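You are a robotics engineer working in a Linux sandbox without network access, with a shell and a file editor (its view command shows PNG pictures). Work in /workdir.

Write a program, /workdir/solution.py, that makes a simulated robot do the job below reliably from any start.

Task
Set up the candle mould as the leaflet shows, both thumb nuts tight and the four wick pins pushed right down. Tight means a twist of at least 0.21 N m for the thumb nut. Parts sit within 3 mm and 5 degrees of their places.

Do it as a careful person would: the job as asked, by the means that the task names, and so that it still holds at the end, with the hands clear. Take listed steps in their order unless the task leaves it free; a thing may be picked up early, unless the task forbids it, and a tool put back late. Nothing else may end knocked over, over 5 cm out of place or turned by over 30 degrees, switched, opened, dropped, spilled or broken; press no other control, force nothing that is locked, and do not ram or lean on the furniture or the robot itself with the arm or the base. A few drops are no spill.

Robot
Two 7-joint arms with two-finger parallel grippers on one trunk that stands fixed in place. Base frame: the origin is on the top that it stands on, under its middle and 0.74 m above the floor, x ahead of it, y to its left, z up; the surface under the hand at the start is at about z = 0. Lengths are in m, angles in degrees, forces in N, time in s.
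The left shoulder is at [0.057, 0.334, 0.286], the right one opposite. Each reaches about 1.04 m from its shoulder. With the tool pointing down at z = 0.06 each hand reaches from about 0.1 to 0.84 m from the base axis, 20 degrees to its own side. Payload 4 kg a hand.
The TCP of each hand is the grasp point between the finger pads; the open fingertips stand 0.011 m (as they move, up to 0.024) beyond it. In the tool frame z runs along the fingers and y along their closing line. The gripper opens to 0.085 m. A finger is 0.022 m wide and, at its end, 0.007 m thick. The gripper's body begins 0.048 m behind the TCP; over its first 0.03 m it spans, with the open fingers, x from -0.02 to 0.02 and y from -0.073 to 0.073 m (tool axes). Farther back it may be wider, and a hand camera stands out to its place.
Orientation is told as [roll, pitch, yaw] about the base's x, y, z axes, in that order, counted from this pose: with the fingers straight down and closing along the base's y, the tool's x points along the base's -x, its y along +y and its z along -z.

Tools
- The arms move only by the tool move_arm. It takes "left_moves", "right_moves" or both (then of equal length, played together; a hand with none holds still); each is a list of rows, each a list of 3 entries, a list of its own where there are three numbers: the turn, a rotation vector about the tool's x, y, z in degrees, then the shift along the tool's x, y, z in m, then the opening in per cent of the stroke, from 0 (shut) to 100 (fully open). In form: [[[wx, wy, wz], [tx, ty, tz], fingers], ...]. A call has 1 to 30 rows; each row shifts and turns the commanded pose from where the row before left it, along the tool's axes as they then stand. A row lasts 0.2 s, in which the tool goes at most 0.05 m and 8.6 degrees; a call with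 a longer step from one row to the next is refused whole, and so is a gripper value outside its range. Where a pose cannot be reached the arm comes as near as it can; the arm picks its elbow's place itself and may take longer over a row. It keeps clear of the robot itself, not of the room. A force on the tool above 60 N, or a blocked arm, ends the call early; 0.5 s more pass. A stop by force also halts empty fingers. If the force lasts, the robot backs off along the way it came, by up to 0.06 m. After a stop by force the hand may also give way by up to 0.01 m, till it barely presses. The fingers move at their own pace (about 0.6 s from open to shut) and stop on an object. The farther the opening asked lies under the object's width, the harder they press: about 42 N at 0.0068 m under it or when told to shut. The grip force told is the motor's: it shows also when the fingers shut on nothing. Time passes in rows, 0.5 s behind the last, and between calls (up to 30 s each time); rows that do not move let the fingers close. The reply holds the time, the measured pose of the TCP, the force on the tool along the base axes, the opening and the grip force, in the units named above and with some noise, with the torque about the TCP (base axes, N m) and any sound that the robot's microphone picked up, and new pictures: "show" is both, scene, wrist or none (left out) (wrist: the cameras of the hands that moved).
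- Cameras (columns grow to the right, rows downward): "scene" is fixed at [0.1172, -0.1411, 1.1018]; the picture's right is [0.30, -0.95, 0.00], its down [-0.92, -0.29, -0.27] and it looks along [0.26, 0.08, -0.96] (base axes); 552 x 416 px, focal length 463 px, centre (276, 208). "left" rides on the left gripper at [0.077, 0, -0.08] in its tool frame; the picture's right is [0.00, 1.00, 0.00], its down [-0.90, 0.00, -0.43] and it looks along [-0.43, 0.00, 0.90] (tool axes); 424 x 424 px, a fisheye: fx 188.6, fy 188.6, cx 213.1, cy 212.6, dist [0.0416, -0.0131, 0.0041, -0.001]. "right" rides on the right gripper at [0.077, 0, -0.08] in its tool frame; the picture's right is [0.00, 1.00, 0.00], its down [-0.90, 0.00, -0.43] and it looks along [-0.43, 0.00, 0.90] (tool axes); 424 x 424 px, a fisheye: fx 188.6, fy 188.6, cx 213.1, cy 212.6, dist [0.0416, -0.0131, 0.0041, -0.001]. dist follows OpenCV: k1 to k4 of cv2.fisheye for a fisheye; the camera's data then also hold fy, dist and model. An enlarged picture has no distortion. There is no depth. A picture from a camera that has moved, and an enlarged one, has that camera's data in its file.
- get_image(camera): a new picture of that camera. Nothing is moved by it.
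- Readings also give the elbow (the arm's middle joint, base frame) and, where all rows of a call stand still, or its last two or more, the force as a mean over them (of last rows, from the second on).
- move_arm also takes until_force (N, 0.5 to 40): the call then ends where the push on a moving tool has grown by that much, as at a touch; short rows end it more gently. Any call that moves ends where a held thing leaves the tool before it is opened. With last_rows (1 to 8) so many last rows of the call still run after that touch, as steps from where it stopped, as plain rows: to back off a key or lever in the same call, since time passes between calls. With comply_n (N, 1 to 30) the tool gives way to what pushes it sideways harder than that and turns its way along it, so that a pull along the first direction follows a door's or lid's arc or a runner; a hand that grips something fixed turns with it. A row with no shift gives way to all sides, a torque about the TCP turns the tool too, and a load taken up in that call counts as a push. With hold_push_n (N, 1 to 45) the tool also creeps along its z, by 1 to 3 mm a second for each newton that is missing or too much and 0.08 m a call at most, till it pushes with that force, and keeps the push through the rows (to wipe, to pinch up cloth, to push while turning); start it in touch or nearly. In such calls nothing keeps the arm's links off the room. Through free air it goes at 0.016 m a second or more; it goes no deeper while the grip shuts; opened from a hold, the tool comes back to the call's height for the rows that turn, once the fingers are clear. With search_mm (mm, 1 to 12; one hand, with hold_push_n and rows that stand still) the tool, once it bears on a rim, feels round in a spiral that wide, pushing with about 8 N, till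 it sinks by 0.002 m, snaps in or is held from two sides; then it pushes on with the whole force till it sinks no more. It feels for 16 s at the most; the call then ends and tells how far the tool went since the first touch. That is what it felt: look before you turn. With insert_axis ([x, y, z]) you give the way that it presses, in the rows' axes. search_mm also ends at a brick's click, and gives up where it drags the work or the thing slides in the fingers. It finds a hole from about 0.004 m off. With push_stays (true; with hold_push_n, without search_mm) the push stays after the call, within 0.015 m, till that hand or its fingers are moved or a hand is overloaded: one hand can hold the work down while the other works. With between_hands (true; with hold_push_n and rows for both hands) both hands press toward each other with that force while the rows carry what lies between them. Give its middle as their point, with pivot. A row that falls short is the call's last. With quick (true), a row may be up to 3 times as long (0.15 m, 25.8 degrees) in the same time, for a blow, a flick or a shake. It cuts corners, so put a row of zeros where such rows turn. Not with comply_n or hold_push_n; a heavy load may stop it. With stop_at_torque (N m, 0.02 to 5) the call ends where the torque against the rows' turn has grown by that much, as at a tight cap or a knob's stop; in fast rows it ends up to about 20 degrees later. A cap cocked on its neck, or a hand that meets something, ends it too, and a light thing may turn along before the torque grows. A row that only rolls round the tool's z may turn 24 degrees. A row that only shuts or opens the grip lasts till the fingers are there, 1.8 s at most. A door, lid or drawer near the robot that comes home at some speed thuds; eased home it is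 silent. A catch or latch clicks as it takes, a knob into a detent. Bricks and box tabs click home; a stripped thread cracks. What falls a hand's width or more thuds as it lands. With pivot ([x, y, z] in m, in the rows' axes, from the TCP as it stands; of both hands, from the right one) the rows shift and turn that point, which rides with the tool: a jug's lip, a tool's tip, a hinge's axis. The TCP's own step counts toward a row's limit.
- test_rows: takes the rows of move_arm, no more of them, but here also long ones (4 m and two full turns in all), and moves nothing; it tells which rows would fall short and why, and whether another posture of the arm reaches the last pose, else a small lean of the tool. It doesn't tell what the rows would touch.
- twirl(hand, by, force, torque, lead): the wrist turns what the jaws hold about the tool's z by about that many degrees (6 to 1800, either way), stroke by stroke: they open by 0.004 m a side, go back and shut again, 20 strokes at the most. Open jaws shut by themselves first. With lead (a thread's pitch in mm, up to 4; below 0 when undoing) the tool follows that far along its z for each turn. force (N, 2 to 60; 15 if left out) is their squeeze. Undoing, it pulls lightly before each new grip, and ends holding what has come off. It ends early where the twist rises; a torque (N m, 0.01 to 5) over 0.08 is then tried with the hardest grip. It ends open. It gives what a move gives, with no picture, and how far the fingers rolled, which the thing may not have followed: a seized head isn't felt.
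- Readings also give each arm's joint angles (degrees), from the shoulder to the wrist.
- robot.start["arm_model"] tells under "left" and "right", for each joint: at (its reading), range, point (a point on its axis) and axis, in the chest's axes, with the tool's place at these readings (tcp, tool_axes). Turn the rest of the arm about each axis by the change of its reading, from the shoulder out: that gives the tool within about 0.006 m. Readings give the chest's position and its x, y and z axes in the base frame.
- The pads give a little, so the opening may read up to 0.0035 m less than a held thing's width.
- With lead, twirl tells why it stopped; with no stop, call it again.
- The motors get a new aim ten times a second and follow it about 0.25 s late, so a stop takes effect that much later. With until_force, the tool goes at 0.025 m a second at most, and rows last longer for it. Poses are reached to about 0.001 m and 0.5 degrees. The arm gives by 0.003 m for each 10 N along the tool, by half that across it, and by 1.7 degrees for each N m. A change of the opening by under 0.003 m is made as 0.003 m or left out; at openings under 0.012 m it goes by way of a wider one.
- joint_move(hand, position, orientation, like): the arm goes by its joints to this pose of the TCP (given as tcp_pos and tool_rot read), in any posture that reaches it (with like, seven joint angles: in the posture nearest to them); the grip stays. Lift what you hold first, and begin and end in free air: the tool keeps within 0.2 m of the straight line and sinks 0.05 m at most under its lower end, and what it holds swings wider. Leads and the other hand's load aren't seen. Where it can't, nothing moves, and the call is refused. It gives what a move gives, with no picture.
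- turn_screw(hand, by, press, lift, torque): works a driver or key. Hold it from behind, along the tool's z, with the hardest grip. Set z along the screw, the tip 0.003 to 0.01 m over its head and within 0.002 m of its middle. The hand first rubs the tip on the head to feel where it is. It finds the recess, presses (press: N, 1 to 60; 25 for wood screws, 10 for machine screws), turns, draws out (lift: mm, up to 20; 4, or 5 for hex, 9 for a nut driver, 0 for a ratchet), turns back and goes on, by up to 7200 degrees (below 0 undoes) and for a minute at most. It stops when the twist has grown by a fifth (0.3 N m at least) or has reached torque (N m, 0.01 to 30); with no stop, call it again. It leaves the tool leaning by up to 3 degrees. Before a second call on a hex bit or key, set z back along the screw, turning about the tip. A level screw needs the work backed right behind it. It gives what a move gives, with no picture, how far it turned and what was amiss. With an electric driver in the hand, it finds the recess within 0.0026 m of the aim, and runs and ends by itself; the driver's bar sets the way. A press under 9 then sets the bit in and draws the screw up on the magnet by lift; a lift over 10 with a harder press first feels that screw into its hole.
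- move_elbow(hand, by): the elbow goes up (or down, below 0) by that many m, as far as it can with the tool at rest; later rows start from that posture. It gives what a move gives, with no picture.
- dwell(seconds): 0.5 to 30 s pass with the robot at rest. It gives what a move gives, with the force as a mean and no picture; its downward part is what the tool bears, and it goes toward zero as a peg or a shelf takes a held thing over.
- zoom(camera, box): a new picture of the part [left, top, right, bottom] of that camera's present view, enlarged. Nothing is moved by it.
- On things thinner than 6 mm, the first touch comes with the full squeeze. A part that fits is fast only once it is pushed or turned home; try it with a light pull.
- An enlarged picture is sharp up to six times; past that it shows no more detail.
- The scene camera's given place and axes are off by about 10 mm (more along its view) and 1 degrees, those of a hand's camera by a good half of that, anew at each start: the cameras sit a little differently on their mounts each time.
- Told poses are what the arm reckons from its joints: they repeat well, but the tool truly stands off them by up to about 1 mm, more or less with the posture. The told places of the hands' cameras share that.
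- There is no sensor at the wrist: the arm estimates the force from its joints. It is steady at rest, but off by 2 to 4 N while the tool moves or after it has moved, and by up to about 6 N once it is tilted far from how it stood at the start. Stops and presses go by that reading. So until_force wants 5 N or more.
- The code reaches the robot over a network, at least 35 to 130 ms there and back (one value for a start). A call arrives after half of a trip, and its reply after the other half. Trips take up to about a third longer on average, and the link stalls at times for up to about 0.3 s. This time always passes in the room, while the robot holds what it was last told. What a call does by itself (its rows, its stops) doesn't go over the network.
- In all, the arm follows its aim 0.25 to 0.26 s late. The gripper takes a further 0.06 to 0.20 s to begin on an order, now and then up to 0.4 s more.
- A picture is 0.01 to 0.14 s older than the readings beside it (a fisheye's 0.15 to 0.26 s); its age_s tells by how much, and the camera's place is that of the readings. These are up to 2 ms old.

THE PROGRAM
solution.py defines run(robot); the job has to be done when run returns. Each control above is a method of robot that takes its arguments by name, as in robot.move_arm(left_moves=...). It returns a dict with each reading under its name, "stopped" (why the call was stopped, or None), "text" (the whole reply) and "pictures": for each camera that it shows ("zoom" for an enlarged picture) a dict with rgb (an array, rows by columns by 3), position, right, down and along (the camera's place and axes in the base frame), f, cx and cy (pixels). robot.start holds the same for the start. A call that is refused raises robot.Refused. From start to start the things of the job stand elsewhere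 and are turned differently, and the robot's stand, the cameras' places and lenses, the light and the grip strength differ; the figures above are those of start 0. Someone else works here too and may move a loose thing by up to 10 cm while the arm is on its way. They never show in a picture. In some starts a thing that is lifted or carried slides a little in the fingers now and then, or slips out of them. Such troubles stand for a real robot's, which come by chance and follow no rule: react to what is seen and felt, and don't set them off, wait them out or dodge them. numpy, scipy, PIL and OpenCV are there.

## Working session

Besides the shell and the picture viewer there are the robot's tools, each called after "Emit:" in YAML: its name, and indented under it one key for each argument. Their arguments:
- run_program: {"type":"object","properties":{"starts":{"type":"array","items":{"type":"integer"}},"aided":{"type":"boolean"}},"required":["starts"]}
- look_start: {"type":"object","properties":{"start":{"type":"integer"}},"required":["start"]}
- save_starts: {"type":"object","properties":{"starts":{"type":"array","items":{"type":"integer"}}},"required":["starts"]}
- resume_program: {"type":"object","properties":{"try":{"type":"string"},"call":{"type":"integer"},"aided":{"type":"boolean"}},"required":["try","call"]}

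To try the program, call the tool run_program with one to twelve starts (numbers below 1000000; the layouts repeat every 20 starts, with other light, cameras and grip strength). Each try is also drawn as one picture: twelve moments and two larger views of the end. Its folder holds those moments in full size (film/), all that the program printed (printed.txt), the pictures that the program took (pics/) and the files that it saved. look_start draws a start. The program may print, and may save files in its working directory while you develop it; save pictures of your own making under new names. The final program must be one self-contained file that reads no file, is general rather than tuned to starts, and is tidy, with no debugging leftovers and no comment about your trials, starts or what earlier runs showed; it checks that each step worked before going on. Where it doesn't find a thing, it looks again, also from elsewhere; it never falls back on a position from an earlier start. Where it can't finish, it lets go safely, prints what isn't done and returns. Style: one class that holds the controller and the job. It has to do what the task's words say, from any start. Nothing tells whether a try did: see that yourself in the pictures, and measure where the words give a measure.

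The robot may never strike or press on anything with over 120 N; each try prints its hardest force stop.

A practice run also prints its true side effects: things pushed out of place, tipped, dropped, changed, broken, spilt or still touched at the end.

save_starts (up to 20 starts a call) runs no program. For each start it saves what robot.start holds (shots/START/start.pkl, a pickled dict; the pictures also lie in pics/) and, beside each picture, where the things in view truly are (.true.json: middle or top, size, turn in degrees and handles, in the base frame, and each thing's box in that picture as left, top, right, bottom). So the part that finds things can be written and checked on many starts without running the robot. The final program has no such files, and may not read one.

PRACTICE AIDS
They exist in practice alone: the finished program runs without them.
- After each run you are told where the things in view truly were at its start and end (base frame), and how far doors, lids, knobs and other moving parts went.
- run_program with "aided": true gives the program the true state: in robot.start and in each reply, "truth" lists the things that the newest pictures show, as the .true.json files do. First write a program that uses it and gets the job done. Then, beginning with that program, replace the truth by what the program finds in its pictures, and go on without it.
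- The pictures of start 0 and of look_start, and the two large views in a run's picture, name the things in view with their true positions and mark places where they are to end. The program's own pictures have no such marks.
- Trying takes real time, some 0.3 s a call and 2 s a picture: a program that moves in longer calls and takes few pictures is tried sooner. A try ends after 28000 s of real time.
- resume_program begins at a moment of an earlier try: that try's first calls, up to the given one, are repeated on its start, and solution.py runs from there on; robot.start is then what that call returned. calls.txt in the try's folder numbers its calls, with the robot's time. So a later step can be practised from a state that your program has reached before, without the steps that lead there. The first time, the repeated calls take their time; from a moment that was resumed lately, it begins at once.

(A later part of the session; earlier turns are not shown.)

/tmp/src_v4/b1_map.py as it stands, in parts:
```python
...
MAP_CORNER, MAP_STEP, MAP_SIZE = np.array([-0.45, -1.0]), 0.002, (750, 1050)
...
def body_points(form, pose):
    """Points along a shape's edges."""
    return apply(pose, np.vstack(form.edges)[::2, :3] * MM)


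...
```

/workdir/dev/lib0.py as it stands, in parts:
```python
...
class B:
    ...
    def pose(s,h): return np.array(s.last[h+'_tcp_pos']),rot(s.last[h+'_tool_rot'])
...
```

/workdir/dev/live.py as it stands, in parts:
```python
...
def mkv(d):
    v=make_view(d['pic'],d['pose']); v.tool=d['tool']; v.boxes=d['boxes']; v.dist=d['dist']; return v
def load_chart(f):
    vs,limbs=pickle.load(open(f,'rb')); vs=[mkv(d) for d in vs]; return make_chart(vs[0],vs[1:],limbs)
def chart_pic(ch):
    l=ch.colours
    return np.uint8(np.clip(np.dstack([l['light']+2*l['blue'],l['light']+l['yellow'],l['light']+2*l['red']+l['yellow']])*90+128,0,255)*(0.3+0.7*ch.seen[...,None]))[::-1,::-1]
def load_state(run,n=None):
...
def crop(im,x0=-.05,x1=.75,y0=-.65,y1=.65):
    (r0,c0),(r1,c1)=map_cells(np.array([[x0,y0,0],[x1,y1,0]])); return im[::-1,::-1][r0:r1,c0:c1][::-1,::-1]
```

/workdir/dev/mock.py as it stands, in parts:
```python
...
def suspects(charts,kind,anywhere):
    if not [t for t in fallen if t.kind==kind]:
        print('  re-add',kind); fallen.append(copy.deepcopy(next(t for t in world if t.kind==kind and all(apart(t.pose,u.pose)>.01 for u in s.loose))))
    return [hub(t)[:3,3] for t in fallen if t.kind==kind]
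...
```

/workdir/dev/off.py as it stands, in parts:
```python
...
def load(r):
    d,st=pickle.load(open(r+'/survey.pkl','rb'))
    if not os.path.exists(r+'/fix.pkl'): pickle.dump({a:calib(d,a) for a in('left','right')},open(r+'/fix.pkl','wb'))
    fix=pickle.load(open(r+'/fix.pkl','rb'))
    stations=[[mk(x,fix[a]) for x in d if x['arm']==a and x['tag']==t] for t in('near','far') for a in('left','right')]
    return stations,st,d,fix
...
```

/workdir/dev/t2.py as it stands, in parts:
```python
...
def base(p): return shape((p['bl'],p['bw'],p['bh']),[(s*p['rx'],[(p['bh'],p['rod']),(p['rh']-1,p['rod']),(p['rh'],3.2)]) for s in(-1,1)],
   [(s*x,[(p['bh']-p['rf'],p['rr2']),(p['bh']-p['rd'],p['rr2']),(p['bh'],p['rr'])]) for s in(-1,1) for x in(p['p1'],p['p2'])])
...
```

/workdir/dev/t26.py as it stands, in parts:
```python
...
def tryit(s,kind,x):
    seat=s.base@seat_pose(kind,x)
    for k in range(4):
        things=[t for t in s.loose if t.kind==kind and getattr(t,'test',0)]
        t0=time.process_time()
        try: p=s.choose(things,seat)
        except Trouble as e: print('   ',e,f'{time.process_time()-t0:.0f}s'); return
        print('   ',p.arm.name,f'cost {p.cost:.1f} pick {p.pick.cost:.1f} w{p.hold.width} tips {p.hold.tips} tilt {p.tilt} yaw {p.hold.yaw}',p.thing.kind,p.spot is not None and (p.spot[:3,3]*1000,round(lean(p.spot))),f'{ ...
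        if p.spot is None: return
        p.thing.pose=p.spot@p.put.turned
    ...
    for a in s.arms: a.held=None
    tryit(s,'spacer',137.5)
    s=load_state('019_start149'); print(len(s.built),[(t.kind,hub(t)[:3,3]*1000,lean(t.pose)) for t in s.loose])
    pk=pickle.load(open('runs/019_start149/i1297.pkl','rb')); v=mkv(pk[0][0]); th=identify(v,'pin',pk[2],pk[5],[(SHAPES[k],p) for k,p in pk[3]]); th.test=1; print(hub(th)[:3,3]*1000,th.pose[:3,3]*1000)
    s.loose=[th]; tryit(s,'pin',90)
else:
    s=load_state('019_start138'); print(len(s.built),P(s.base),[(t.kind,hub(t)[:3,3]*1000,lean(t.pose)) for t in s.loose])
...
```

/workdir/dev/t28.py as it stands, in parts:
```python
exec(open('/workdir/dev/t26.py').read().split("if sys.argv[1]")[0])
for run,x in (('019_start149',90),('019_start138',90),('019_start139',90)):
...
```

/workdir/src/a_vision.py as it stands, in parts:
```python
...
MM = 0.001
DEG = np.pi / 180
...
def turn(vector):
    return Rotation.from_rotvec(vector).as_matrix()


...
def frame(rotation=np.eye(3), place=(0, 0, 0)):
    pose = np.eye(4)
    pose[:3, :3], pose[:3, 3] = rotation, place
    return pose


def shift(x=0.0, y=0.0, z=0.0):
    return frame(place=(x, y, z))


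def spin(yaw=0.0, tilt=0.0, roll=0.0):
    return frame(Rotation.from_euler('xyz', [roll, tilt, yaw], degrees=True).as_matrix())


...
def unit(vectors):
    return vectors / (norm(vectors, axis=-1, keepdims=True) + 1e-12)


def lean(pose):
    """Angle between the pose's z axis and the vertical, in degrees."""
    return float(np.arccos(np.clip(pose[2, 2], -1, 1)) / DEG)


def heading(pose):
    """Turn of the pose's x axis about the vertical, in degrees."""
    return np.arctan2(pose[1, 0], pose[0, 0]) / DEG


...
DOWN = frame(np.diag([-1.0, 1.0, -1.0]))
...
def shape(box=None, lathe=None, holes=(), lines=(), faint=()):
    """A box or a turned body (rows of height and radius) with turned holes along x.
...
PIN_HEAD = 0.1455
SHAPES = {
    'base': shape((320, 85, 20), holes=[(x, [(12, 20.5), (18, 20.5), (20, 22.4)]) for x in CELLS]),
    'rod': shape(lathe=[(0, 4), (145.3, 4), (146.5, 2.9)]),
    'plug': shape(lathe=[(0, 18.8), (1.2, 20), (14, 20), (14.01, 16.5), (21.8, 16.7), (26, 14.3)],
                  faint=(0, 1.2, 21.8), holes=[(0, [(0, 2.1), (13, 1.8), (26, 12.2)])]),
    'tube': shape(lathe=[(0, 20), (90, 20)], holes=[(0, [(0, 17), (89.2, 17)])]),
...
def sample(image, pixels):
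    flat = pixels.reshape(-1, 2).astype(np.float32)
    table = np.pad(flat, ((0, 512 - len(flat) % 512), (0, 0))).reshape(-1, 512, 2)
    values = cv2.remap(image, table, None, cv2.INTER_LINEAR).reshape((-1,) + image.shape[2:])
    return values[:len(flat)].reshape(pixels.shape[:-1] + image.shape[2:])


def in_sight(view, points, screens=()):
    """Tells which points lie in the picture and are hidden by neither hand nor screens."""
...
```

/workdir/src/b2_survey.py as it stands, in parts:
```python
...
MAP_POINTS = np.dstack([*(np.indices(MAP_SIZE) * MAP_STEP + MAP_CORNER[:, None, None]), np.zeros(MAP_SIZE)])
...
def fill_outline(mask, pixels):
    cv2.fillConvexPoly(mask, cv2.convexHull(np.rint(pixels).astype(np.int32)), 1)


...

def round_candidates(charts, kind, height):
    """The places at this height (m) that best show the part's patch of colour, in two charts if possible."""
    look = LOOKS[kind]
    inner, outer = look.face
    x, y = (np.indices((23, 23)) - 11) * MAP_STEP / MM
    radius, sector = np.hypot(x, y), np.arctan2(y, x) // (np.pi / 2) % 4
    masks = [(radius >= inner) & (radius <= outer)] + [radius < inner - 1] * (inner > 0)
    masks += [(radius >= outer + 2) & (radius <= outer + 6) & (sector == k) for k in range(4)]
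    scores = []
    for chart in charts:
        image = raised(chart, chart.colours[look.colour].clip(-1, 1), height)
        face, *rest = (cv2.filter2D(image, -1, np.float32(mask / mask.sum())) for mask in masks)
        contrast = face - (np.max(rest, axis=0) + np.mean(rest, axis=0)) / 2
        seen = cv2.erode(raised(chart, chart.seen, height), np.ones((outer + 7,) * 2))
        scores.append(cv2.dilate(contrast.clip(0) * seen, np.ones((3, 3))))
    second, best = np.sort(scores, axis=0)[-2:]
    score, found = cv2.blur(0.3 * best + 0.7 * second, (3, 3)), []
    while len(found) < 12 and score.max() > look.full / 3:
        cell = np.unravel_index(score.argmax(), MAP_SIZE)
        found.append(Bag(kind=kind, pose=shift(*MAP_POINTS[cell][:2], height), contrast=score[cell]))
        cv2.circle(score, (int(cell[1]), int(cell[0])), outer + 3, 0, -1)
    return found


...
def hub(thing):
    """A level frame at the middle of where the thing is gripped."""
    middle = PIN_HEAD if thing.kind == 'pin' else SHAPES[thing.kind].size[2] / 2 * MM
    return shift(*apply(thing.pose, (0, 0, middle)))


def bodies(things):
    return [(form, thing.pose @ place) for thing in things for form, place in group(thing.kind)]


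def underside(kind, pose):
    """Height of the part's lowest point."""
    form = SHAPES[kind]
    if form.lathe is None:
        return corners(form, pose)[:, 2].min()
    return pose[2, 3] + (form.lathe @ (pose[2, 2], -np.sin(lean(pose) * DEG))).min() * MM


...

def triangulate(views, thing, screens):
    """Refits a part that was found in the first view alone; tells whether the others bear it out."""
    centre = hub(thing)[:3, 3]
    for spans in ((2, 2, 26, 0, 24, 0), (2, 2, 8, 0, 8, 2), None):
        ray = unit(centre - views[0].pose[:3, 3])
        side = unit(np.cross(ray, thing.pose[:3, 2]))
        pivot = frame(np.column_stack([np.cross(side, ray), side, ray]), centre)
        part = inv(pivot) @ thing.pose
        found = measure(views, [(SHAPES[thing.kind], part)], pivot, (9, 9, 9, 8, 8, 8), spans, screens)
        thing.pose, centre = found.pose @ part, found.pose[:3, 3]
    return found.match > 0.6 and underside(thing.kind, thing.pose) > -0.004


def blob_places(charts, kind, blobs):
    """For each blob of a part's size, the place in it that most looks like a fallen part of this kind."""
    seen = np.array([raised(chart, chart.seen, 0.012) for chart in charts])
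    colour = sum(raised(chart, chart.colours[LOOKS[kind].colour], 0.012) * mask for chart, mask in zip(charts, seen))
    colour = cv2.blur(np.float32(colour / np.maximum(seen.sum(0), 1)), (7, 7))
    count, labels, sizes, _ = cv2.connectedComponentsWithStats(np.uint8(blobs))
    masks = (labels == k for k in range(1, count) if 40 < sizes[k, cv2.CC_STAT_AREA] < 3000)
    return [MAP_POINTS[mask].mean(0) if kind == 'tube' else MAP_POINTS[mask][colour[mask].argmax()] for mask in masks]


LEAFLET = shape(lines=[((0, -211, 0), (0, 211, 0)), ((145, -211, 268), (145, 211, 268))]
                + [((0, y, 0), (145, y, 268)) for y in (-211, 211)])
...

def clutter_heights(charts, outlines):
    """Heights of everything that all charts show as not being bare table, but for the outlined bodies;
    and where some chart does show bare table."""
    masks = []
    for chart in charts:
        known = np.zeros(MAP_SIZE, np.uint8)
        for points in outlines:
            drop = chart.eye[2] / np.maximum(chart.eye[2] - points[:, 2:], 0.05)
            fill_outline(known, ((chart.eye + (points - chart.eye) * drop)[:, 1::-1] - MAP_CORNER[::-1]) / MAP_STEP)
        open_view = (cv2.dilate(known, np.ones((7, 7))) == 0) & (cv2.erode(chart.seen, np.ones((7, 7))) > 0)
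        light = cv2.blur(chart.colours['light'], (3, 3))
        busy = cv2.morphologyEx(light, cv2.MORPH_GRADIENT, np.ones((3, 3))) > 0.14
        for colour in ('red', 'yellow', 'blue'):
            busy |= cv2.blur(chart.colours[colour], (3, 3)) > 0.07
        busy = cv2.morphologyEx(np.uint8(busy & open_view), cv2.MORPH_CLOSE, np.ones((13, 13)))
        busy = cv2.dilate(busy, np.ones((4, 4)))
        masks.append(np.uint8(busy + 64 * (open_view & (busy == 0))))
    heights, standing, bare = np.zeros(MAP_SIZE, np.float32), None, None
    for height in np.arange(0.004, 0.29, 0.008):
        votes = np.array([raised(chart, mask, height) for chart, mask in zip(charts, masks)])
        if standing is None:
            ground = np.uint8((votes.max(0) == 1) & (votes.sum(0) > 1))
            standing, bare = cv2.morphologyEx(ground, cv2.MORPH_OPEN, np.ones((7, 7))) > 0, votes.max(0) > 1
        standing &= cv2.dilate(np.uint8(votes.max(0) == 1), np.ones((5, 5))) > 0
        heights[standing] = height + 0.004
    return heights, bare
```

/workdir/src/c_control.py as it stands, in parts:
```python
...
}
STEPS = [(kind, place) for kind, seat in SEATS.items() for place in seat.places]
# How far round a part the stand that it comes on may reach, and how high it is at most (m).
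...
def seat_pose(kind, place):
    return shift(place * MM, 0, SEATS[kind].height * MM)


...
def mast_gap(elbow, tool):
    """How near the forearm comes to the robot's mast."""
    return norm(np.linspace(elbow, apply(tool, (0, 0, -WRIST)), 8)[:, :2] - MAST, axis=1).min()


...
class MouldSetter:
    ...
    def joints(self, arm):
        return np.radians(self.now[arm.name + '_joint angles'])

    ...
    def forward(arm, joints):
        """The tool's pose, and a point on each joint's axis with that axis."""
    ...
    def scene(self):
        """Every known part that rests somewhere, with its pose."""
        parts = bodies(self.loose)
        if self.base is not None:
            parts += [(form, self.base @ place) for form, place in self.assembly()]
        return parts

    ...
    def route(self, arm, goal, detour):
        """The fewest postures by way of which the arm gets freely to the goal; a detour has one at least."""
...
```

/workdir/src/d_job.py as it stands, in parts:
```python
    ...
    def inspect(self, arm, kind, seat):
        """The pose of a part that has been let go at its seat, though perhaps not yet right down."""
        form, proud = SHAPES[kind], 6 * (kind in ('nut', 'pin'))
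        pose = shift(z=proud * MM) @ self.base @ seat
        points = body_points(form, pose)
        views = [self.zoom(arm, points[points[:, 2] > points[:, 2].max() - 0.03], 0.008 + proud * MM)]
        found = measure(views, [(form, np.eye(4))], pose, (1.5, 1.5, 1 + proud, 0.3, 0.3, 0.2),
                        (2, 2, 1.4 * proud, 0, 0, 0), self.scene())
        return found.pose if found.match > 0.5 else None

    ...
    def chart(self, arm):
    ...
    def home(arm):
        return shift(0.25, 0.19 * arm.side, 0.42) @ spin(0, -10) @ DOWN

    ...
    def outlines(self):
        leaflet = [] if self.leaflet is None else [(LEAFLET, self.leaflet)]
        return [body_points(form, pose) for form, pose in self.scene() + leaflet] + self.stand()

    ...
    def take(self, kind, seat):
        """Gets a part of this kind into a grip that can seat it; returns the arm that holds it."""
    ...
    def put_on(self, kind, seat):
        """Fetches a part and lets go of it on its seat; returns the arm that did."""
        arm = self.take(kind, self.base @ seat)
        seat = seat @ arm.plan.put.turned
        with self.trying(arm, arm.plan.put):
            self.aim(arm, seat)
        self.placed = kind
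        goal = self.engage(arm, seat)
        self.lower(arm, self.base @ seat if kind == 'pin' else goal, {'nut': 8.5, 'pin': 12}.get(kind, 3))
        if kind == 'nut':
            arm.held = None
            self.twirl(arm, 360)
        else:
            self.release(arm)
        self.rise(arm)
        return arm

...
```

```bash
cd /workdir && python - <<'E'
p='src/c_control.py'; s=open(p).read()
s=s.replace("""STEPS = [(kind, place)""","""# How far above their seats parts stand till they are screwed or pressed down (mm).
PROUD = {'nut': 6, 'pin': 7}
STEPS = [(kind, place)""")
open(p,'w').write(s)
p='src/d_job.py'; s=open(p).read()
s=s.replace("form, proud = SHAPES[kind], 6 * (kind in ('nut', 'pin'))","form, proud = SHAPES[kind], PROUD.get(kind, 0)")
s=s.replace("arm = self.take(kind, self.base @ seat)\n","arm = self.take(kind, shift(z=PROUD.get(kind, 0) * MM) @ self.base @ seat)\n")
open(p,'w').write(s)
p='dev/t26.py'; s=open(p).read()
s=s.replace("seat=s.base@seat_pose(kind,x)\n","seat=shift(z=PROUD.get(kind,0)*MM)@s.base@seat_pose(kind,x)\n")
s=s.replace("th.test=1; print(hub(th)[:3,3]*1000,th.pose[:3,3]*1000)\n    s.loose=[th]; tryit(s,'pin',90)\nelse","th.test=1; print(hub(th)[:3,3]*1000,th.pose[:3,3]*1000)\n    s.loose=[th]; tryit(s,'pin',90)\nelse")
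s=s[:s.rindex("    pk=pickle.load")]+"""    th=Bag(kind='pin',askew=True,test=1); d=unit(np.array([-.0227,.0737,-.0135])); c=np.array([.416,-.069,.041])
    th.pose=frame(turn(unit(np.cross([0,0,1],d))*np.arccos(d[2])),c-d*.0775); print(hub(th)[:3,3]*1000,lean(th.pose))
    s.loose=[th]; tryit(s,'pin',90)
"""
s=s.replace("    tryit(s,'spacer',137.5)\n","")
open(p,'w').write(s)
E
(timeout 500 python dev/t26.py b > /tmp/b.txt 2>&1 &); timeout 500 python dev/t26.py a; sleep 20; cat /tmp/b.txt
```

```text
10 [('spacer', array([ 294.4, -126.3,   10. ]), 89.9820283868601)]
17 [('pin', array([430.9, 285.3,   7.2]), 87.80045918828993)]
[430.9 285.3   7.2] [527.1 176.3   1.6]
    left cost 43.7 pick 5.0 w3 tips 59 tilt -90 yaw 0 pin (array([470.6, 446.7,   1.6]), 88) 14s
    left cost 14.0 pick 0.0 w14 tips 135 tilt -60 yaw 0 pin False 14s
17 [354.4  57.4   0.1][ 0.   0.  91.4] [('pin', array([391.6,  -7.6,  14.4]), 84.68169312409907)]
[396.3  -5.   29.3] 99.92954981535246
    left cost 44.5 pick 5.0 w3 tips 59 tilt -90 yaw 0 pin (array([ 355.1, -160.3,    1.6]), 88) 20s
    left cost 14.5 pick 0.0 w14 tips 135 tilt -60 yaw 0 pin False 18s
```

```bash
cd /workdir && cat > dev/t29.py <<'E'
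exec(open('/workdir/dev/t20.py').read().split("if __name__")[0])
for run,head in (('019_start149',(431,285)),('019_start138',(396,-5))):
    fs=sorted(glob.glob(f'runs/{run}/chart*')); ss=sorted(int(f[-8:-4]) for f in glob.glob(f'runs/{run}/state*'))
    first=797 if '149' in run else 735
    s=load_state(run,max(n for n in ss if n<first)); fs=[f for f in fs if int(f[-8:-4])>first][:6]
    C=[]
    for f in fs:
        C.append(load_chart(f))
        if len(C)>1:
            t=time.process_time(); pl=s.suspects(C,'pin',len(C)>5)
            print(run,len(C),[k for k,p in enumerate(pl) if norm(p[:2]*1000-head)<28],[np.rint(p*1000).astype(int).tolist() for p in pl[:8]],f'{time.process_time()-t:.0f}s',flush=True)
E
rm /tmp/sv_*; (timeout 570 python dev/t20.py 019_start139 019_start132 019_start133 019_start135 > /tmp/b.txt 2>&1 &); timeout 500 python dev/t29.py; timeout 400 python dev/t20.py 019_start136 019_start138; cat /tmp/b.txt
```

```text
019_start149 2 [] [[458, 398, 10], [266, 398, 10], [238, 398, 10], [528, 402, 34], [844, 488, 58], [482, 396, 10], [560, 322, 58], [540, 412, 10]] 5s
019_start149 3 [48] [[530, 398, 34], [538, 416, 10], [522, 382, 58], [460, 398, 10], [484, 396, 10], [352, 250, 130], [350, 264, 106], [516, 376, 82]] 6s
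019_start149 4 [51] [[530, 398, 34], [538, 416, 10], [522, 382, 58], [460, 398, 10], [484, 396, 10], [352, 250, 130], [350, 264, 106], [516, 376, 82]] 8s
019_start149 5 [55] [[530, 398, 34], [538, 416, 10], [522, 382, 58], [432, 74, 154], [460, 398, 10], [376, 494, 154], [484, 396, 10], [450, 62, 130]] 11s
019_start149 6 [58] [[530, 398, 34], [538, 416, 10], [438, 366, 154], [522, 382, 58], [462, 342, 106], [432, 74, 154], [460, 398, 10], [376, 494, 154]] 14s
019_start138 2 [] [[898, 218, 10], [460, 146, 10], [876, 228, 34], [562, 76, 58], [484, 146, 10], [466, 136, 34], [546, 166, 10], [444, -222, 154]] 5s
019_start138 3 [] [[544, 170, 10], [538, 152, 34], [462, 146, 10], [486, 144, 10], [442, -260, 154], [502, 62, 130], [898, 218, 10], [336, 50, 82]] 7s
019_start138 4 [] [[544, 170, 10], [446, 118, 154], [538, 152, 34], [484, 144, 10], [462, 146, 10], [442, -260, 154], [502, 62, 130], [460, 126, 34]] 10s
019_start138 5 [] [[544, 170, 10], [446, 118, 154], [538, 152, 34], [510, 84, 106], [484, 144, 10], [462, 146, 10], [442, -260, 154], [502, 62, 130]] 12s
019_start138 6 [52] [[544, 170, 10], [446, 118, 154], [538, 152, 34], [510, 84, 106], [484, 144, 10], [462, 146, 10], [442, -260, 154], [502, 62, 130]] 13s
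  missing ['tube'] [('tube', [[230, 270], [368, 310], [490, 292], [240, 96], [240, 44]])]
  missing ['tube'] [('tube', [[230, 270], [368, 310], [490, 292], [240, 96], [240, 44]])]
019_start136 7 7 True wall 0.1 leaflet (np.float64(2.6), array([536.6,  16.9])) pla0 bar2 pin0 pin0 pin0 pin0 tub2 tub1 tub1 plu0 plu2 plu2 plu2 nut999 nut999 spa1 spa131 tub0
136  | plu l5 r2 Tl11/-15plug[631.9 284.4] l0 Tl14/-15plug[270. 362.] l5 | tub( Tr20/-15spacer[ 431.  -423.4]) r1 l1 l0 r5/-15 | pla r5 | spa r0 r1 | bar r0 | nut l2 Tl10/-15nut[ 386.1 -195.1] l0 | pin r1 r0 r0 r1 86s
019_start138 4 4 True wall 1.2 leaflet (np.float64(-0.1), array([531.8,  92.6])) pla2 bar1 pin1 pin1 pin1 pin1 tub2 tub1 tub1 tub3 plu1 plu0 plu2 plu5 nut999 nut999 spa170 spa1
138  | plu l5 l1 l1 Tr16/-15plug[150.8 284.2] l6 | tub() l1 l1 r5/15 l7/-30 | pla l4 | spa l3 r3+ | bar r0 | nut r1 r3 | pin r0 r0 r0 r1 44s
  missing ['pin'] [('pin', [[619, -275], [564, -219], [633, -300], [579, -244], [603, -274]])]
019_start139 5 5 False wall 44.8 leaflet (np.float64(41.5), array([515.1, -60.6])) pla1 bar0 pin3 tub1 tub1 tub1 tub2 plu4 plu1 plu1 plu1 nut999 nut999 spa273 spa1 pin12 pin13
139  | plu l5 l0 l0 l5 | tub( Tl10bar[442.3 -53.3]+ Tl12/15spacer[ 263.2 -120.2]) l0 l1 l1+++ l2 | pla r2++ | spa r0 l2++ | bar l1+ | nut r1++ r1 | pin r2 l19/-60pin[ 576. -246.]++ r1++ NONE(no pin is to be seen) 104s
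019_start132 4 4 True wall -1.7 leaflet (np.float64(2.1), array([ 522.4, -178.4])) pla3 bar2 pin2 pin3 pin2 pin3 tub2 tub2 tub2 tub3 plu4 plu3 plu2 plu2 nut999 nut999 spa2 spa85
132  | plu l5 l1 l2 r7 | tub() r0 r0 r1 l1 | pla l6/-10 | spa r1 l5/-15 | bar l1 | nut l1 Tl9/15nut[ 297.9 -328.5] l0 | pin r1 r0 r1 r1 44s
Traceback (most recent call last):
  File "/workdir/dev/t20.py", line 62, in <module>
    s=cached(run); t=time.process_time(); print(run[-3:],simulate(s),f'{time.process_time()-t:.0f}s',flush=True)
  File "/workdir/dev/t20.py", line 26, in cached
    s=survey(run); pickle.dump({k:v for k,v in s.__dict__.items() if k not in('robot',)},open(f,'wb'))
  File "/workdir/dev/t20.py", line 21, in survey
    print(run,len(C),len(fs),ok,'wall',round(heading(s.wall),1),'leaflet',s.leaflet is not None and (round(heading(s.leaflet),1),s.leaflet[:2,3]*1000),err,flush=True)
                                             ~~~~~~~^^^^^^^^
  File "<string>", line 62, in heading
TypeError: 'NoneType' object is not subscriptable
```

```bash
cd /workdir && grep -n "first_look\|take_stock\|find_base\|^!!\|SEEK\|seek" runs/019_start133/log.txt | cut -c1-220 | head -30; ls runs/019_start133/chart* runs/019_start133/state*; cat > dev/t30.py <<'E'
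exec(open('/workdir/dev/t20.py').read().split("if __name__")[0])
ims=[]
for run,head,first in (('019_start149',(.46,.25),797),('019_start138',(.41,-.05),735)):
    fs=[f for f in sorted(glob.glob(f'runs/{run}/chart*')) if int(f[-8:-4])>first][:4]
    row=[]
    for f in fs:
        c=load_chart(f); row.append(crop(chart_pic(c),head[0]-.15,head[0]+.15,head[1]-.15,head[1]+.15))
    ims.append(np.hstack(row))
cv2.imwrite('v/a.png',cv2.resize(np.vstack(ims),None,fx=2.5,fy=2.5,interpolation=cv2.INTER_CUBIC))
E
python dev/t30.py
```

```text
3:!! first_look: RuntimeError there is no free way for the left arm
4:!! survey: RuntimeError there is no free way for the left arm
runs/019_start133/state0004.pklls: cannot access 'runs/019_start133/chart*': No such file or directory
```

```bash
cd /workdir && cat > dev/t31.py <<'E'
exec(open('/workdir/dev/t20.py').read().split("if __name__")[0])
for run in ('019_start133','019_start135'):
    print(open(f'runs/{run}/log.txt').read()[:900])
    s=load_state(run)
    for a in s.arms:
        j=s.joints(a); pose,chain,_=s.forward(a,j); print(a.name,np.degrees(j),mast_gap(chain[3],pose))
        try: print([np.degrees(q) for q in s.route(a,s.home(a),False)])
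        except Trouble as e: print(e)
s=load_state('019_start139'); print(heading(s.bench))
for a in s.arms:
    shoulder = shift(*a.points[1, :2], 0.42)
    for g in (shoulder @ frame(s.bench[:3, :3]) @ shift(y=0.26 * a.side) @ spin(180) @ DOWN, shoulder @ shift(0.15, 0, 0.01) @ spin(180) @ DOWN):
        try: print(a.name,g[:3,3]*1000,[np.degrees(q) for q in s.route(a,g,False)])
        except Trouble as e: print(e)
E
python dev/t31.py; grep -n '^!!' runs/019_start139/log.txt | cut -c1-150 | head -20
```

```text
      #1 t4 move_ l  [249.4 190.  419.8] [  0.3 -10.2  -0.2] F[-1.7  0.6 -0.8] T[ -2 -16   1] w85.2 g0 
      #2 t6 move_ r  [ 250.3 -189.7  419.7] [  0.2 -10.1   0. ] F[1.1 0.2 1.5] T[ -3  19 -16] w85.2 g0 
!! first_look: RuntimeError there is no free way for the left arm
!! survey: RuntimeError there is no free way for the left arm
      #3 t17 joint r  [  63.7 -593.7  419.8] [   0.1    0.  -180. ] F[1.  0.3 2.2] T[  8   7 -15] w85.2 g0 

left [ 113.1   45.3  149.3  100.8  -29.7  109.4 -149.7] 0.04647248459693508
[array([ 45.3, -16.1,   0. ,  99.7,   7.1,  89.3, 135.1])]
right [-82.5  -7.    5.7  92.3   0.7  94.6  88.4] 0.29729868551523736
[array([ 45.5, -16.1,   0. ,  99.7,   7.1,  89.3, 134.9])]
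      #1 t4 move_ l  [249.5 189.8 419.7] [  0.  -10.    0.2] F[-0.9 -0.2 -1.7] T[  1 -13  -1] w85.2 g0 
      #2 t6 move_ r  [ 250.6 -189.5  420.1] [  0.1 -10.    0.1] F[1.4 2.6 0.4] T[-54  25   0] w85.2 g0 
!! first_look: RuntimeError there is no free way for the left arm
!! survey: RuntimeError there is no free way for the left arm
      #3 t18 joint r  [  63.9 -593.7  420. ] [   0.3    0.  -179.9] F[0.9 0.7 1.8] T[-3 -1  9] w85.2 g0 

left [ 111.5   46.1  149.8  100.8  -30.4  110.5 -148.5] 0.04190823020543497
[array([ 45.4, -16.1,   0. ,  99.6,   7.1,  89.5, 135. ])]
right [-83.2  -7.1   5.1  92.3   0.6  94.5  88.5] 0.2964459447038187
[array([ 45.4, -16.1,   0. ,  99.6,   7.1,  89.4, 135. ])]
45.372894664522505
left [-124.4  518.   420. ] [array([-134.7,   -6.7,    0. ,   92. ,   -0. ,   94.7,   89.4])]
left [210.6 335.4 430. ] [array([-69.8, -21.9,   0. , 100.2,  -0. , 101.6,  46.1]), array([ -2.5, -21.9,   0. , 100.2,  -0. , 101.6,   2.5])]
right [ 242.5 -517.3  420. ] [array([-46. ,  -7. ,   0. ,  92.2,   0. ,  94.8,  91.3])]
right [ 207.5 -334.7  430. ] [array([ -2.3, -22.3,   0. , 100.4,  -0. , 101.9,   2.2])]
14:!! travel: RuntimeError there is no free way for the left arm
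22:!! travel: RuntimeError there is no free way for the left arm
23:!! travel: RuntimeError there is no free way for the left arm
183:!! fetch: RuntimeError the spacer has slipped out
184:!! look_ahead: RuntimeError the spacer has slipped out
273:!! travel: RuntimeError the tube has slipped out
274:!! aim: RuntimeError the tube has slipped out
275:!! install: RuntimeError the tube has slipped out
290:!! go_over: RuntimeError no hand can get over a place
291:!! go_over: RuntimeError no hand can get over a place
344:!! fetch: RuntimeError the tube has slipped out
345:!! take: RuntimeError the tube has slipped out
346:!! install: RuntimeError the tube has slipped out
366:!! go_over: RuntimeError no hand can get over a place
367:!! go_over: RuntimeError no hand can get over a place
496:!! choose: RuntimeError no spacer can be reached
497:!! take: RuntimeError no spacer can be reached
498:!! install: RuntimeError no spacer can be reached
499:!! choose: RuntimeError no spacer can be reached
500:!! take: RuntimeError no spacer can be reached
```

View /workdir/v/a.png

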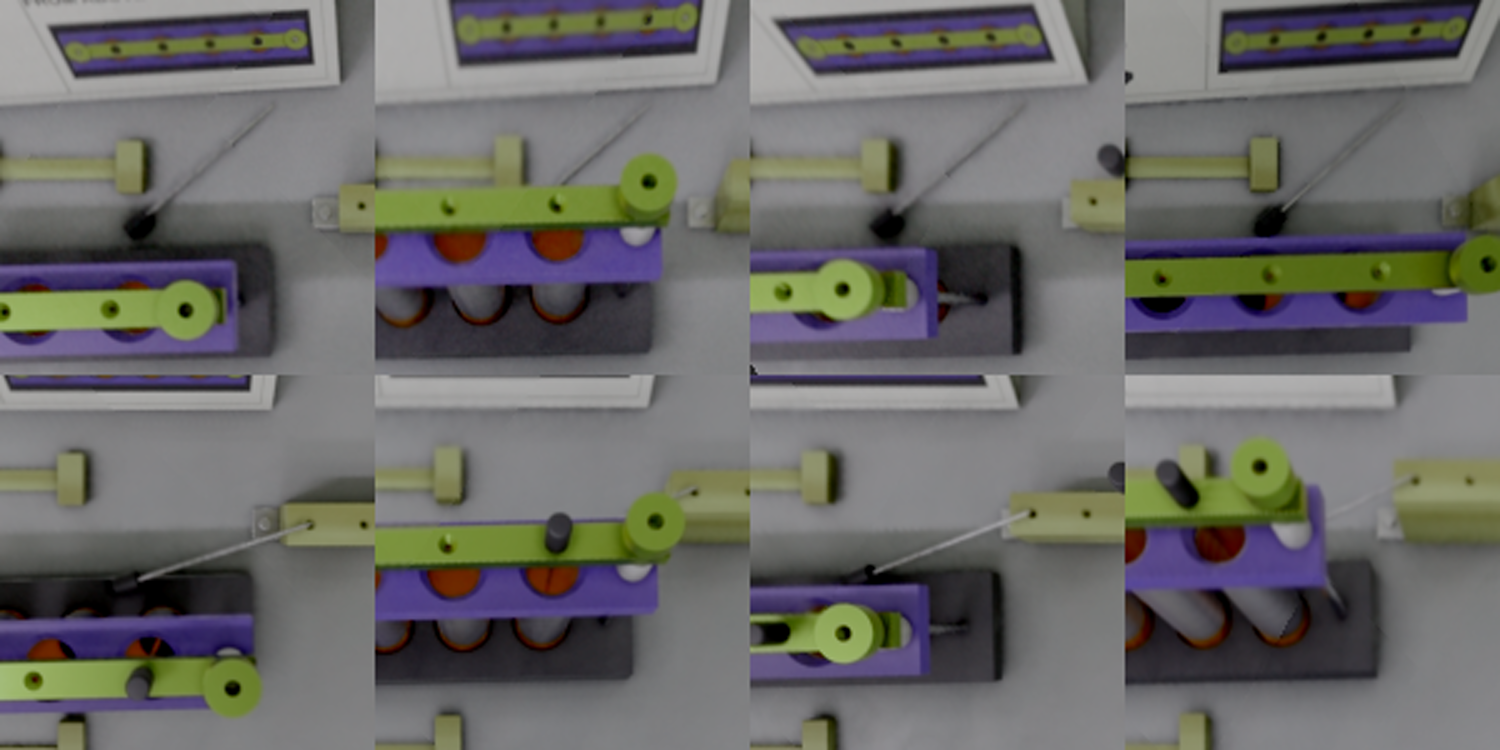

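```bash
cd /workdir && cp -r src /tmp/src_v5 && cat > dev/t32.py <<'E'
exec(open('/workdir/dev/t20.py').read().split("if __name__")[0])
def on_chart(chart, points):
    drop = chart.eye[2] / np.maximum(chart.eye[2] - points[..., 2:], 0.05)
    return ((chart.eye + (points - chart.eye) * drop)[..., 1::-1] - MAP_CORNER[::-1]) / MAP_STEP
def open_view(chart, outlines):
    known = np.zeros(MAP_SIZE, np.uint8)
    for points in outlines:
        fill_outline(known, on_chart(chart, points))
    return (cv2.dilate(known, np.ones((7, 7))) == 0) & (cv2.erode(chart.seen, np.ones((7, 7))) > 0)
def thin_lines(light):
    best=np.zeros(MAP_SIZE,np.float32)
    for angle in np.arange(0,180,10)*DEG:
        cos,sin=np.cos(angle),np.sin(angle)
        def kern(off):
            y,x=np.indices((17,17))-8; k=np.exp(-((x*cos+y*sin)/4)**2-((y*cos-x*sin-off)/.7)**2); return np.float32(k/k.sum())
        l,c,r=(cv2.filter2D(light,-1,kern(o)) for o in (-2.5,0,2.5))
        best=np.maximum(best,np.maximum(np.minimum(c-l,c-r),np.minimum(l-c,r-c)))
    return best
ims=[]
for run,head,first in (('019_start149',(.42,.2),797),('019_start138',(.41,-.05),735)):
    fs=sorted(glob.glob(f'runs/{run}/chart*')); ss=sorted(int(f[-8:-4]) for f in glob.glob(f'runs/{run}/state*'))
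    s=load_state(run,max(n for n in ss if n<first)); fs=[f for f in fs if int(f[-8:-4])>first][:4]
    row=[]
    for f in fs:
        c=load_chart(f); t=time.process_time(); r=thin_lines(np.float32(c.colours['light'])); o=open_view(c,s.outlines()); print(time.process_time()-t)
        im=np.uint8(np.clip(r/.1,0,1)*255); im=np.dstack([im*o,im*o,im*o//1+(~o)*(im//3+30)]).astype(np.uint8)[::-1,::-1]
        row.append(crop(im,head[0]-.35,head[0]+.25,head[1]-.35,head[1]+.35))
    ims+=[np.hstack(row[:2]),np.hstack(row[2:])]
cv2.imwrite('v/a.png',np.hstack([np.vstack(ims[:2]),np.vstack(ims[2:])]))
E
python dev/t32.py
```

```text
2.857024054
3.0281945929999994
2.817747947000001
2.7739058829999994
2.956204580999998
2.497738188000003
2.3387966380000016
2.5029651360000003
```

View /workdir/v/a.png

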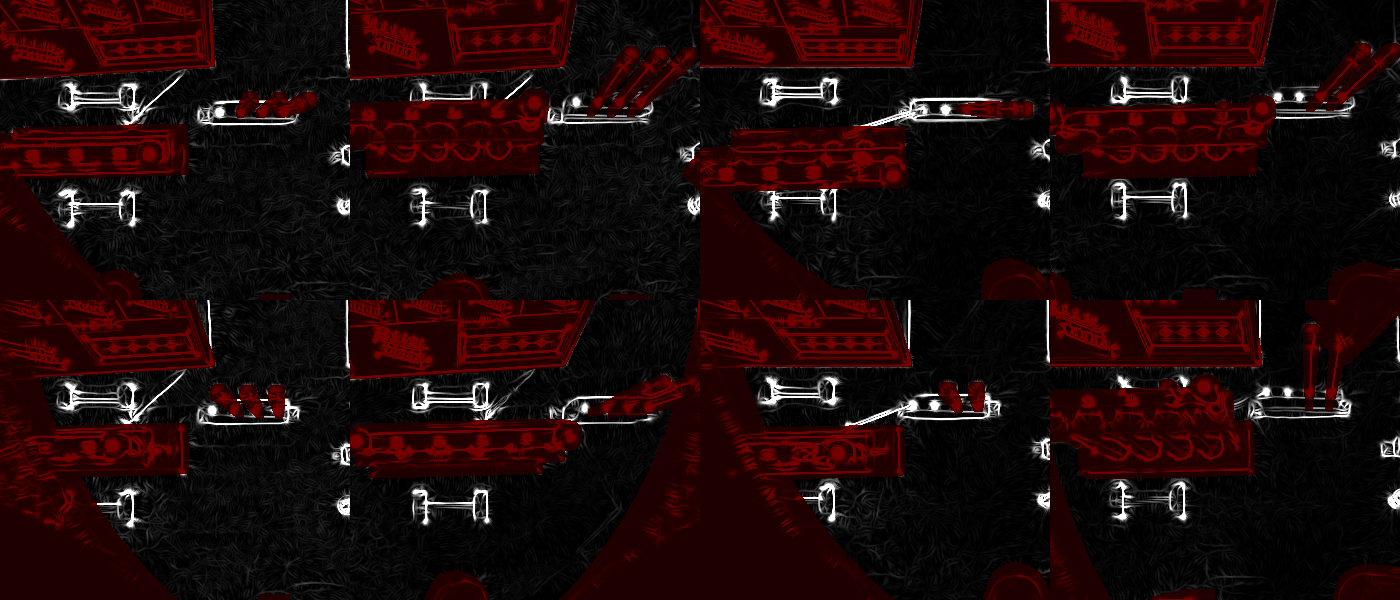

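```bash
cd /workdir && python - <<'E'
p='src/b2_survey.py'; s=open(p).read()
old=s[s.index("def clutter_heights"):s.index("        busy = cv2.morphologyEx(np.uint8(busy & open_view)")]
new='''def clutter_heights(charts, outlines):
    """Heights of everything that all charts show as not being bare table, but for the outlined bodies;
    and where some chart does show bare table."""
    masks = []
    for chart in charts:
        open_view, light = past_outlines(chart, outlines), cv2.blur(chart.colours['light'], (3, 3))
        busy = coloured(chart) | (cv2.morphologyEx(light, cv2.MORPH_GRADIENT, np.ones((3, 3))) > 0.14)
'''
s=s.replace(old,new)
s=s.replace('''def round_candidates(''','''def on_chart(chart, points):
    """Column and row at which the chart shows each point."""
    drop = chart.eye[2] / np.maximum(chart.eye[2] - points[..., 2:], 0.05)
    return ((chart.eye + (points - chart.eye) * drop)[..., 1::-1] - MAP_CORNER[::-1]) / MAP_STEP


def past_outlines(chart, outlines):
    """Where the chart shows something other than the outlined bodies."""
    known = np.zeros(MAP_SIZE, np.uint8)
    for points in outlines:
        fill_outline(known, on_chart(chart, points))
    return (cv2.dilate(known, np.ones((7, 7))) == 0) & (cv2.erode(chart.seen, np.ones((7, 7))) > 0)


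def coloured(chart):
    return np.max([cv2.blur(chart.colours[colour], (3, 3)) for colour in ('red', 'yellow', 'blue')], axis=0) > 0.07


def round_candidates(''',1)
s=s.replace('''LEAFLET = shape(''','''def fallen_pins(charts, outlines):
    """Poses of the heads of what may be pins: thin grey lines that the charts agree on, with a dark end."""
    def shown(images, points):
        return np.array([sample(image, on_chart(chart, points)) for chart, image in zip(charts, images)])

    darks, lines, found = [np.float32(chart.colours['dark']) for chart in charts], [], []
    for chart, dark in zip(charts, darks):
        grey = past_outlines(chart, outlines) & (cv2.dilate(np.uint8(coloured(chart)), np.ones((5, 5))) == 0)
        lines.append(np.uint8(grey & (abs(dark - cv2.medianBlur(dark, 5)) > 0.035)))
    fields = [cv2.GaussianBlur(np.float32(line), (0, 0), 1) for line in lines]
    heights = np.array(list(product(np.arange(0.002, 0.18, 0.005), repeat=2)))[..., None]
    for chart, line in zip(charts, lines):
        strokes = cv2.HoughLinesP(line, 1, DEG, 20, None, 24, 3)
        for stroke in [] if strokes is None else strokes.reshape(-1, 2, 2):
            ends = MAP_POINTS[stroke[:, 1], stroke[:, 0]]
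            ends = ends + (chart.eye - ends) * heights / chart.eye[2]
            support = np.sort(shown(fields, np.linspace(ends[:, 0], ends[:, 1], 24)).mean(1), axis=0)[:-1].sum(0)
            start, end = ends[np.argmax(support * (norm(ends[:, 0] - ends[:, 1], axis=1) < 0.15))]
            for foot, way in ((start, unit(end - start)), (end, unit(start - end))):
                path = foot + np.outer(np.arange(norm(end - start) - 0.01, 0.16, 0.002), way)
                darkness = shown(darks, path + way * np.array([-0.005, 0, 0.005])[:, None, None]).clip(0, 1).min(1).mean(0)
                pose = frame(place=path[darkness.argmax()]) @ spin(np.arctan2(way[1], way[0]) / DEG, np.arccos(way[2]) / DEG)
                if support.max() > 0.15 and darkness.max() > 0.25 and pose[2, 3] > -0.01:
                    found.append((support.max() * darkness.max(), pose))
    return [pose for _, pose in sorted(found, key=lambda pair: -pair[0])]


LEAFLET = shape(''',1)
open(p,'w').write(s)
E
cat > dev/t32.py <<'E'
exec(open('/workdir/dev/t20.py').read().split("if __name__")[0])
for run,head,first in (('019_start149',(431,285,7),797),('019_start138',(396,-5,29),735)):
    fs=sorted(glob.glob(f'runs/{run}/chart*')); ss=sorted(int(f[-8:-4]) for f in glob.glob(f'runs/{run}/state*'))
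    s=load_state(run,max(n for n in ss if n<first)); fs=[f for f in fs if int(f[-8:-4])>first][:6]
    C=[]; print(run,head)
    for f in fs:
        C.append(load_chart(f))
        if len(C)>1:
            t=time.process_time(); r=fallen_pins(C,s.outlines())
            print(len(C),len(r),f'{time.process_time()-t:.0f}s',' '.join(f"{np.rint(p[:3,3]*1000).astype(int)}{lean(p):.0f}/{np.degrees(np.arctan2(p[1,2],p[0,2])):.0f}" for p in r[:7]),flush=True)
E
python dev/t32.py
```

```text
019_start149 (431, 285, 7)Traceback (most recent call last):
  File "/workdir/dev/t32.py", line 9, in <module>
    t=time.process_time(); r=fallen_pins(C,s.outlines())
                             ~~~~~~~~~~~^^^^^^^^^^^^^^^^
  File "<string>", line 788, in fallen_pins
ValueError: attempt to get argmax of an empty sequence
```

```bash
cd /workdir && sed -i 's/np.arange(norm(end - start) - 0.01, 0.16, 0.002), way)/np.arange(min(norm(end - start), 0.15) - 0.01, 0.16, 0.002), way)/' src/b2_survey.py && python dev/t32.py
```

```text
019_start149 (431, 285, 7)
2 15 0s [-49 -94  56]70/84 [ -58 -191   20]110/-96 [ -64 -211    2]90/90 [ -64 -239    2]90/-90 [414 290  23]84/134 [-45 -77  48]98/96 [ -41 -205   49]133/147
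3 70 1s [ -61 -135   29]147/170 [ -22 -141   89]33/-10 [414 286  23]82/136 [ -64 -253    2]90/-90 [ -64 -163    2]90/90 [417 288  17]84/134 [414 290  23]84/134
4 91 2s [424 291   2]90/131 [422 287  12]86/133 [732  32  11]100/82 [422 282  21]84/134 [423 289   2]90/135 [712  50  37]90/90 [ -61 -135   29]147/170
5 156 3s [ -64 -163    2]90/90 [ -64 -251    2]90/-90 [424 291   2]90/131 [422 287  12]86/133 [425 279  21]84/134 [741  25   1]102/80 [712 106  37]90/90
6 192 4s [ -64 -163    2]90/90 [ -64 -251    2]90/-90 [ -47 -119   53]65/80 [ -62 -207   11]115/-100 [424 291   2]90/131 [-125   42   10]146/-138 [-50 111 164]34/42
019_start138 (396, -5, 29)
2 0 0s 
3 41 1s [393  23  15]108/105 [395   5  23]102/108 [ 733 -154   12]90/90 [377  20  56]85/114 [376  26  32]90/114 [391  15  36]97/108 [396  -7  25]94/110
4 128 2s [375  22  42]90/114 [395   3  26]99/108 [392  10  34]94/109 [386   5  46]86/114 [ 739 -154    2]95/87 [397  -8  24]103/107 [391  15  36]97/108
5 160 3s [384  28   4]108/109 [389  13  42]90/110 [395   3  26]99/108 [386   7  46]86/114 [395  14  27]97/107 [395  -8  27]90/111 [376  20  42]90/114
6 216 4s [389  13  42]90/110 [381  35   1]108/109 [386   7  46]86/114 [395   1  26]99/108 [396  12  28]97/107 [392   7  44]94/109 [393  -2  27]90/111
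```

```bash
cd /workdir && python - <<'E'
p='src/b2_survey.py'; s=open(p).read()
old=s[s.index("def triangulate"):s.index("def blob_places")]
new='''def triangulate(views, thing, screens):
    """Refits a roughly known part in the first view, then in all; tells whether they bear it out."""
    form, centre = SHAPES[thing.kind], hub(thing)[:3, 3]
    for count, spans in ((1, (24, 24, 0, 0, 0, 8)), (3, (2, 2, 36, 0, 24, 0)), (3, (3, 3, 8, 0, 8, 2)), (3, None)):
        ray = unit(centre - views[0].pose[:3, 3])
        side = unit(np.cross(ray, thing.pose[:3, 2]))
        pivot = frame(np.column_stack([np.cross(side, ray), side, ray]), centre)
        part = inv(pivot) @ thing.pose
        sigmas = (9, 9, 9, 8, 8, 8) if count > 1 else (9, 9, 0.3, 0.1, 0.1, 8)
        pivot = measure(views[:count], [(form, part)], pivot, sigmas, spans, screens).pose
        thing.pose, centre = pivot @ part, pivot[:3, 3]
    fits = [measure([view], [(form, part)], pivot, (2, 2, 2, 1, 1, 1), (2, 2, 0, 0, 0, 0), screens) for view in views]
    return np.median([found.match for found in fits]) > 0.6 and underside(thing.kind, thing.pose) > -0.006


'''
s=s.replace(old,new)
open(p,'w').write(s)
E
cat > dev/t33.py <<'E'
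exec(open('/workdir/dev/t20.py').read().split("if __name__")[0])
_m=measure; L=[]
def measure(*a):
    r=_m(*a); L.append(f'{r.match:.2f}/{r.count}'); return r
for run,head,first,pics in (('019_start149',(431,285,7),797,(797,860,864,961,1010,1201,1277,1297)),('019_start138',(396,-5,29),735,(735,781,828,858)))[int(sys.argv[1])::2]:
    fs=sorted(glob.glob(f'runs/{run}/chart*')); ss=sorted(int(f[-8:-4]) for f in glob.glob(f'runs/{run}/state*'))
    s=load_state(run,max(n for n in ss if n<first)); fs=[f for f in fs if int(f[-8:-4])>first][:4]
    C=[load_chart(f) for f in fs]; print(run,head)
    close=mkv(pickle.load(open(f'runs/{run}/i{pics[-1]:04d}.pkl','rb'))[0][0])
    screens=[(form, pose) for form, pose in s.scene() if form is not SHAPES['base']]
    for p in fallen_pins(C,s.outlines())[:9]:
        th=Bag(kind='pin',pose=p@shift(z=-PIN_HEAD),askew=True); pts=body_points(SHAPES['pin'],th.pose); pts=np.linspace(th.pose[:3,3],p[:3,3],30)
        tiles=sorted([max(c.tiles,key=lambda t:in_sight(t,pts,screens).sum()) for c in C],key=lambda t:-in_sight(t,pts,screens).sum())
        L.clear(); t=time.process_time()
        ok=triangulate(([close] if in_sight(close,pts).sum()>10 else [])+tiles[:2] if in_sight(close,pts).sum()>10 else tiles[:3],th,screens)
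        print(np.rint(p[:3,3]*1000),round(lean(p)),'->',ok,hub(th)[:3,3]*1000,f"{lean(th.pose):.0f}/{np.degrees(np.arctan2(th.pose[1,2],th.pose[0,2])):.0f}",*L,f'{time.process_time()-t:.0f}s',flush=True)
E
(python dev/t33.py 1 > /tmp/b.txt 2>&1 &); python dev/t33.py 0; sleep 5; cat /tmp/b.txt
```

```text
019_start149 (431, 285, 7)
[424. 291.   2.] 90 -> False [430.7 285.8   7.6] 73/130 0.47/74 0.47/90 0.50/88 0.49/100 0.54/86 0.29/5 0.38/6 1s
[422. 287.  12.] 86 -> False [430.8 285.4   6.7] 87/133 0.55/76 0.52/89 0.49/81 0.54/97 0.57/84 0.38/5 0.44/7 2s
[732.  32.  11.] 100 -> False [730.5  41.1   5.4] 101/81 0.31/5 0.20/11 0.17/7 0.22/10 0.40/6 0.16/3 0.29/4 1s
[422. 282.  21.] 84 -> False [430.8 285.4   7.1] 85/132 0.41/56 0.50/83 0.47/81 0.49/84 0.56/80 0.29/5 0.44/7 2s
[423. 289.   2.] 90 -> False [430.6 285.7   7. ] 73/130 0.51/77 0.49/90 0.47/95 0.51/91 0.54/86 0.30/6 0.50/9 1s
[712.  50.  37.] 90 -> False [719.8  51.1  43.3] 91/92 0.36/9 0.34/27 0.37/25 0.37/22 0.35/9 0.29/4 0.18/2 1s
[ -61. -135.   29.] 147 -> False [ -55.1 -135.3   22.4] 147/172 0.19/9 0.15/9 0.13/16 0.12/15 0.09/4 0.00/0 0.18/6 1s
[ -22. -141.   89.] 33 -> False [ -27.4 -143.3   98. ] 39/-6 0.25/11 0.16/11 0.24/21 0.20/19 0.28/11 0.05/1 0.25/7 1s
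[ -64. -253.    2.] 90 -> False [ -63.6 -251.8   -3.8] 86/-87 0.16/5 0.36/51 0.23/22 0.27/21 0.21/4 0.07/1 0.33/14 1s
019_start138 (396, -5, 29)
[375.  22.  42.] 90 -> False [385.5  10.6  31.1] 90/111 0.28/38 0.28/49 0.26/42 0.27/39 0.27/36 0.17/4 0.00/0 1s
[395.   3.  26.] 99 -> False [394.1  -6.5  23.5] 97/107 0.84/96 0.71/105 0.73/116 0.72/107 0.88/100 0.36/8 0.26/5 1s
[392.  10.  34.] 94 -> False [393.8  -6.7  22.5] 97/107 0.73/75 0.80/110 0.74/114 0.71/105 0.86/99 0.35/8 0.29/4 2s
[386.   5.  46.] 86 -> False [393.8  -6.6  22.5] 97/107 0.56/68 0.72/99 0.74/114 0.71/103 0.85/99 0.35/8 0.29/4 2s
[ 739. -154.    2.] 95 -> False [ 747.9 -155.9   10.3] 94/84 0.64/14 0.39/26 0.44/22 0.35/19 0.68/13 0.27/4 0.24/4 1s
[397.  -8.  24.] 103 -> False [394.1  -6.5  23.5] 97/107 0.81/101 0.72/113 0.73/111 0.72/106 0.88/100 0.36/8 0.26/5 2s
[391.  15.  36.] 97 -> False [394.7  -7.   25.1] 101/109 0.64/74 0.75/104 0.79/114 0.74/111 0.86/104 0.39/9 0.29/2 2s
[ -35. -300.  165.] 45 -> False [ -24.9 -320.1  162.9] 43/55 0.00/0 0.17/16 0.27/23 0.23/22 0.50/3 0.23/18 0.00/0 1s
[ -70. -361.   93.] 135 -> False [ -65.9 -362.1   91.4] 130/-124 0.40/4 0.10/8 0.07/8 0.08/11 0.00/0 0.16/5 0.05/5 1s
```

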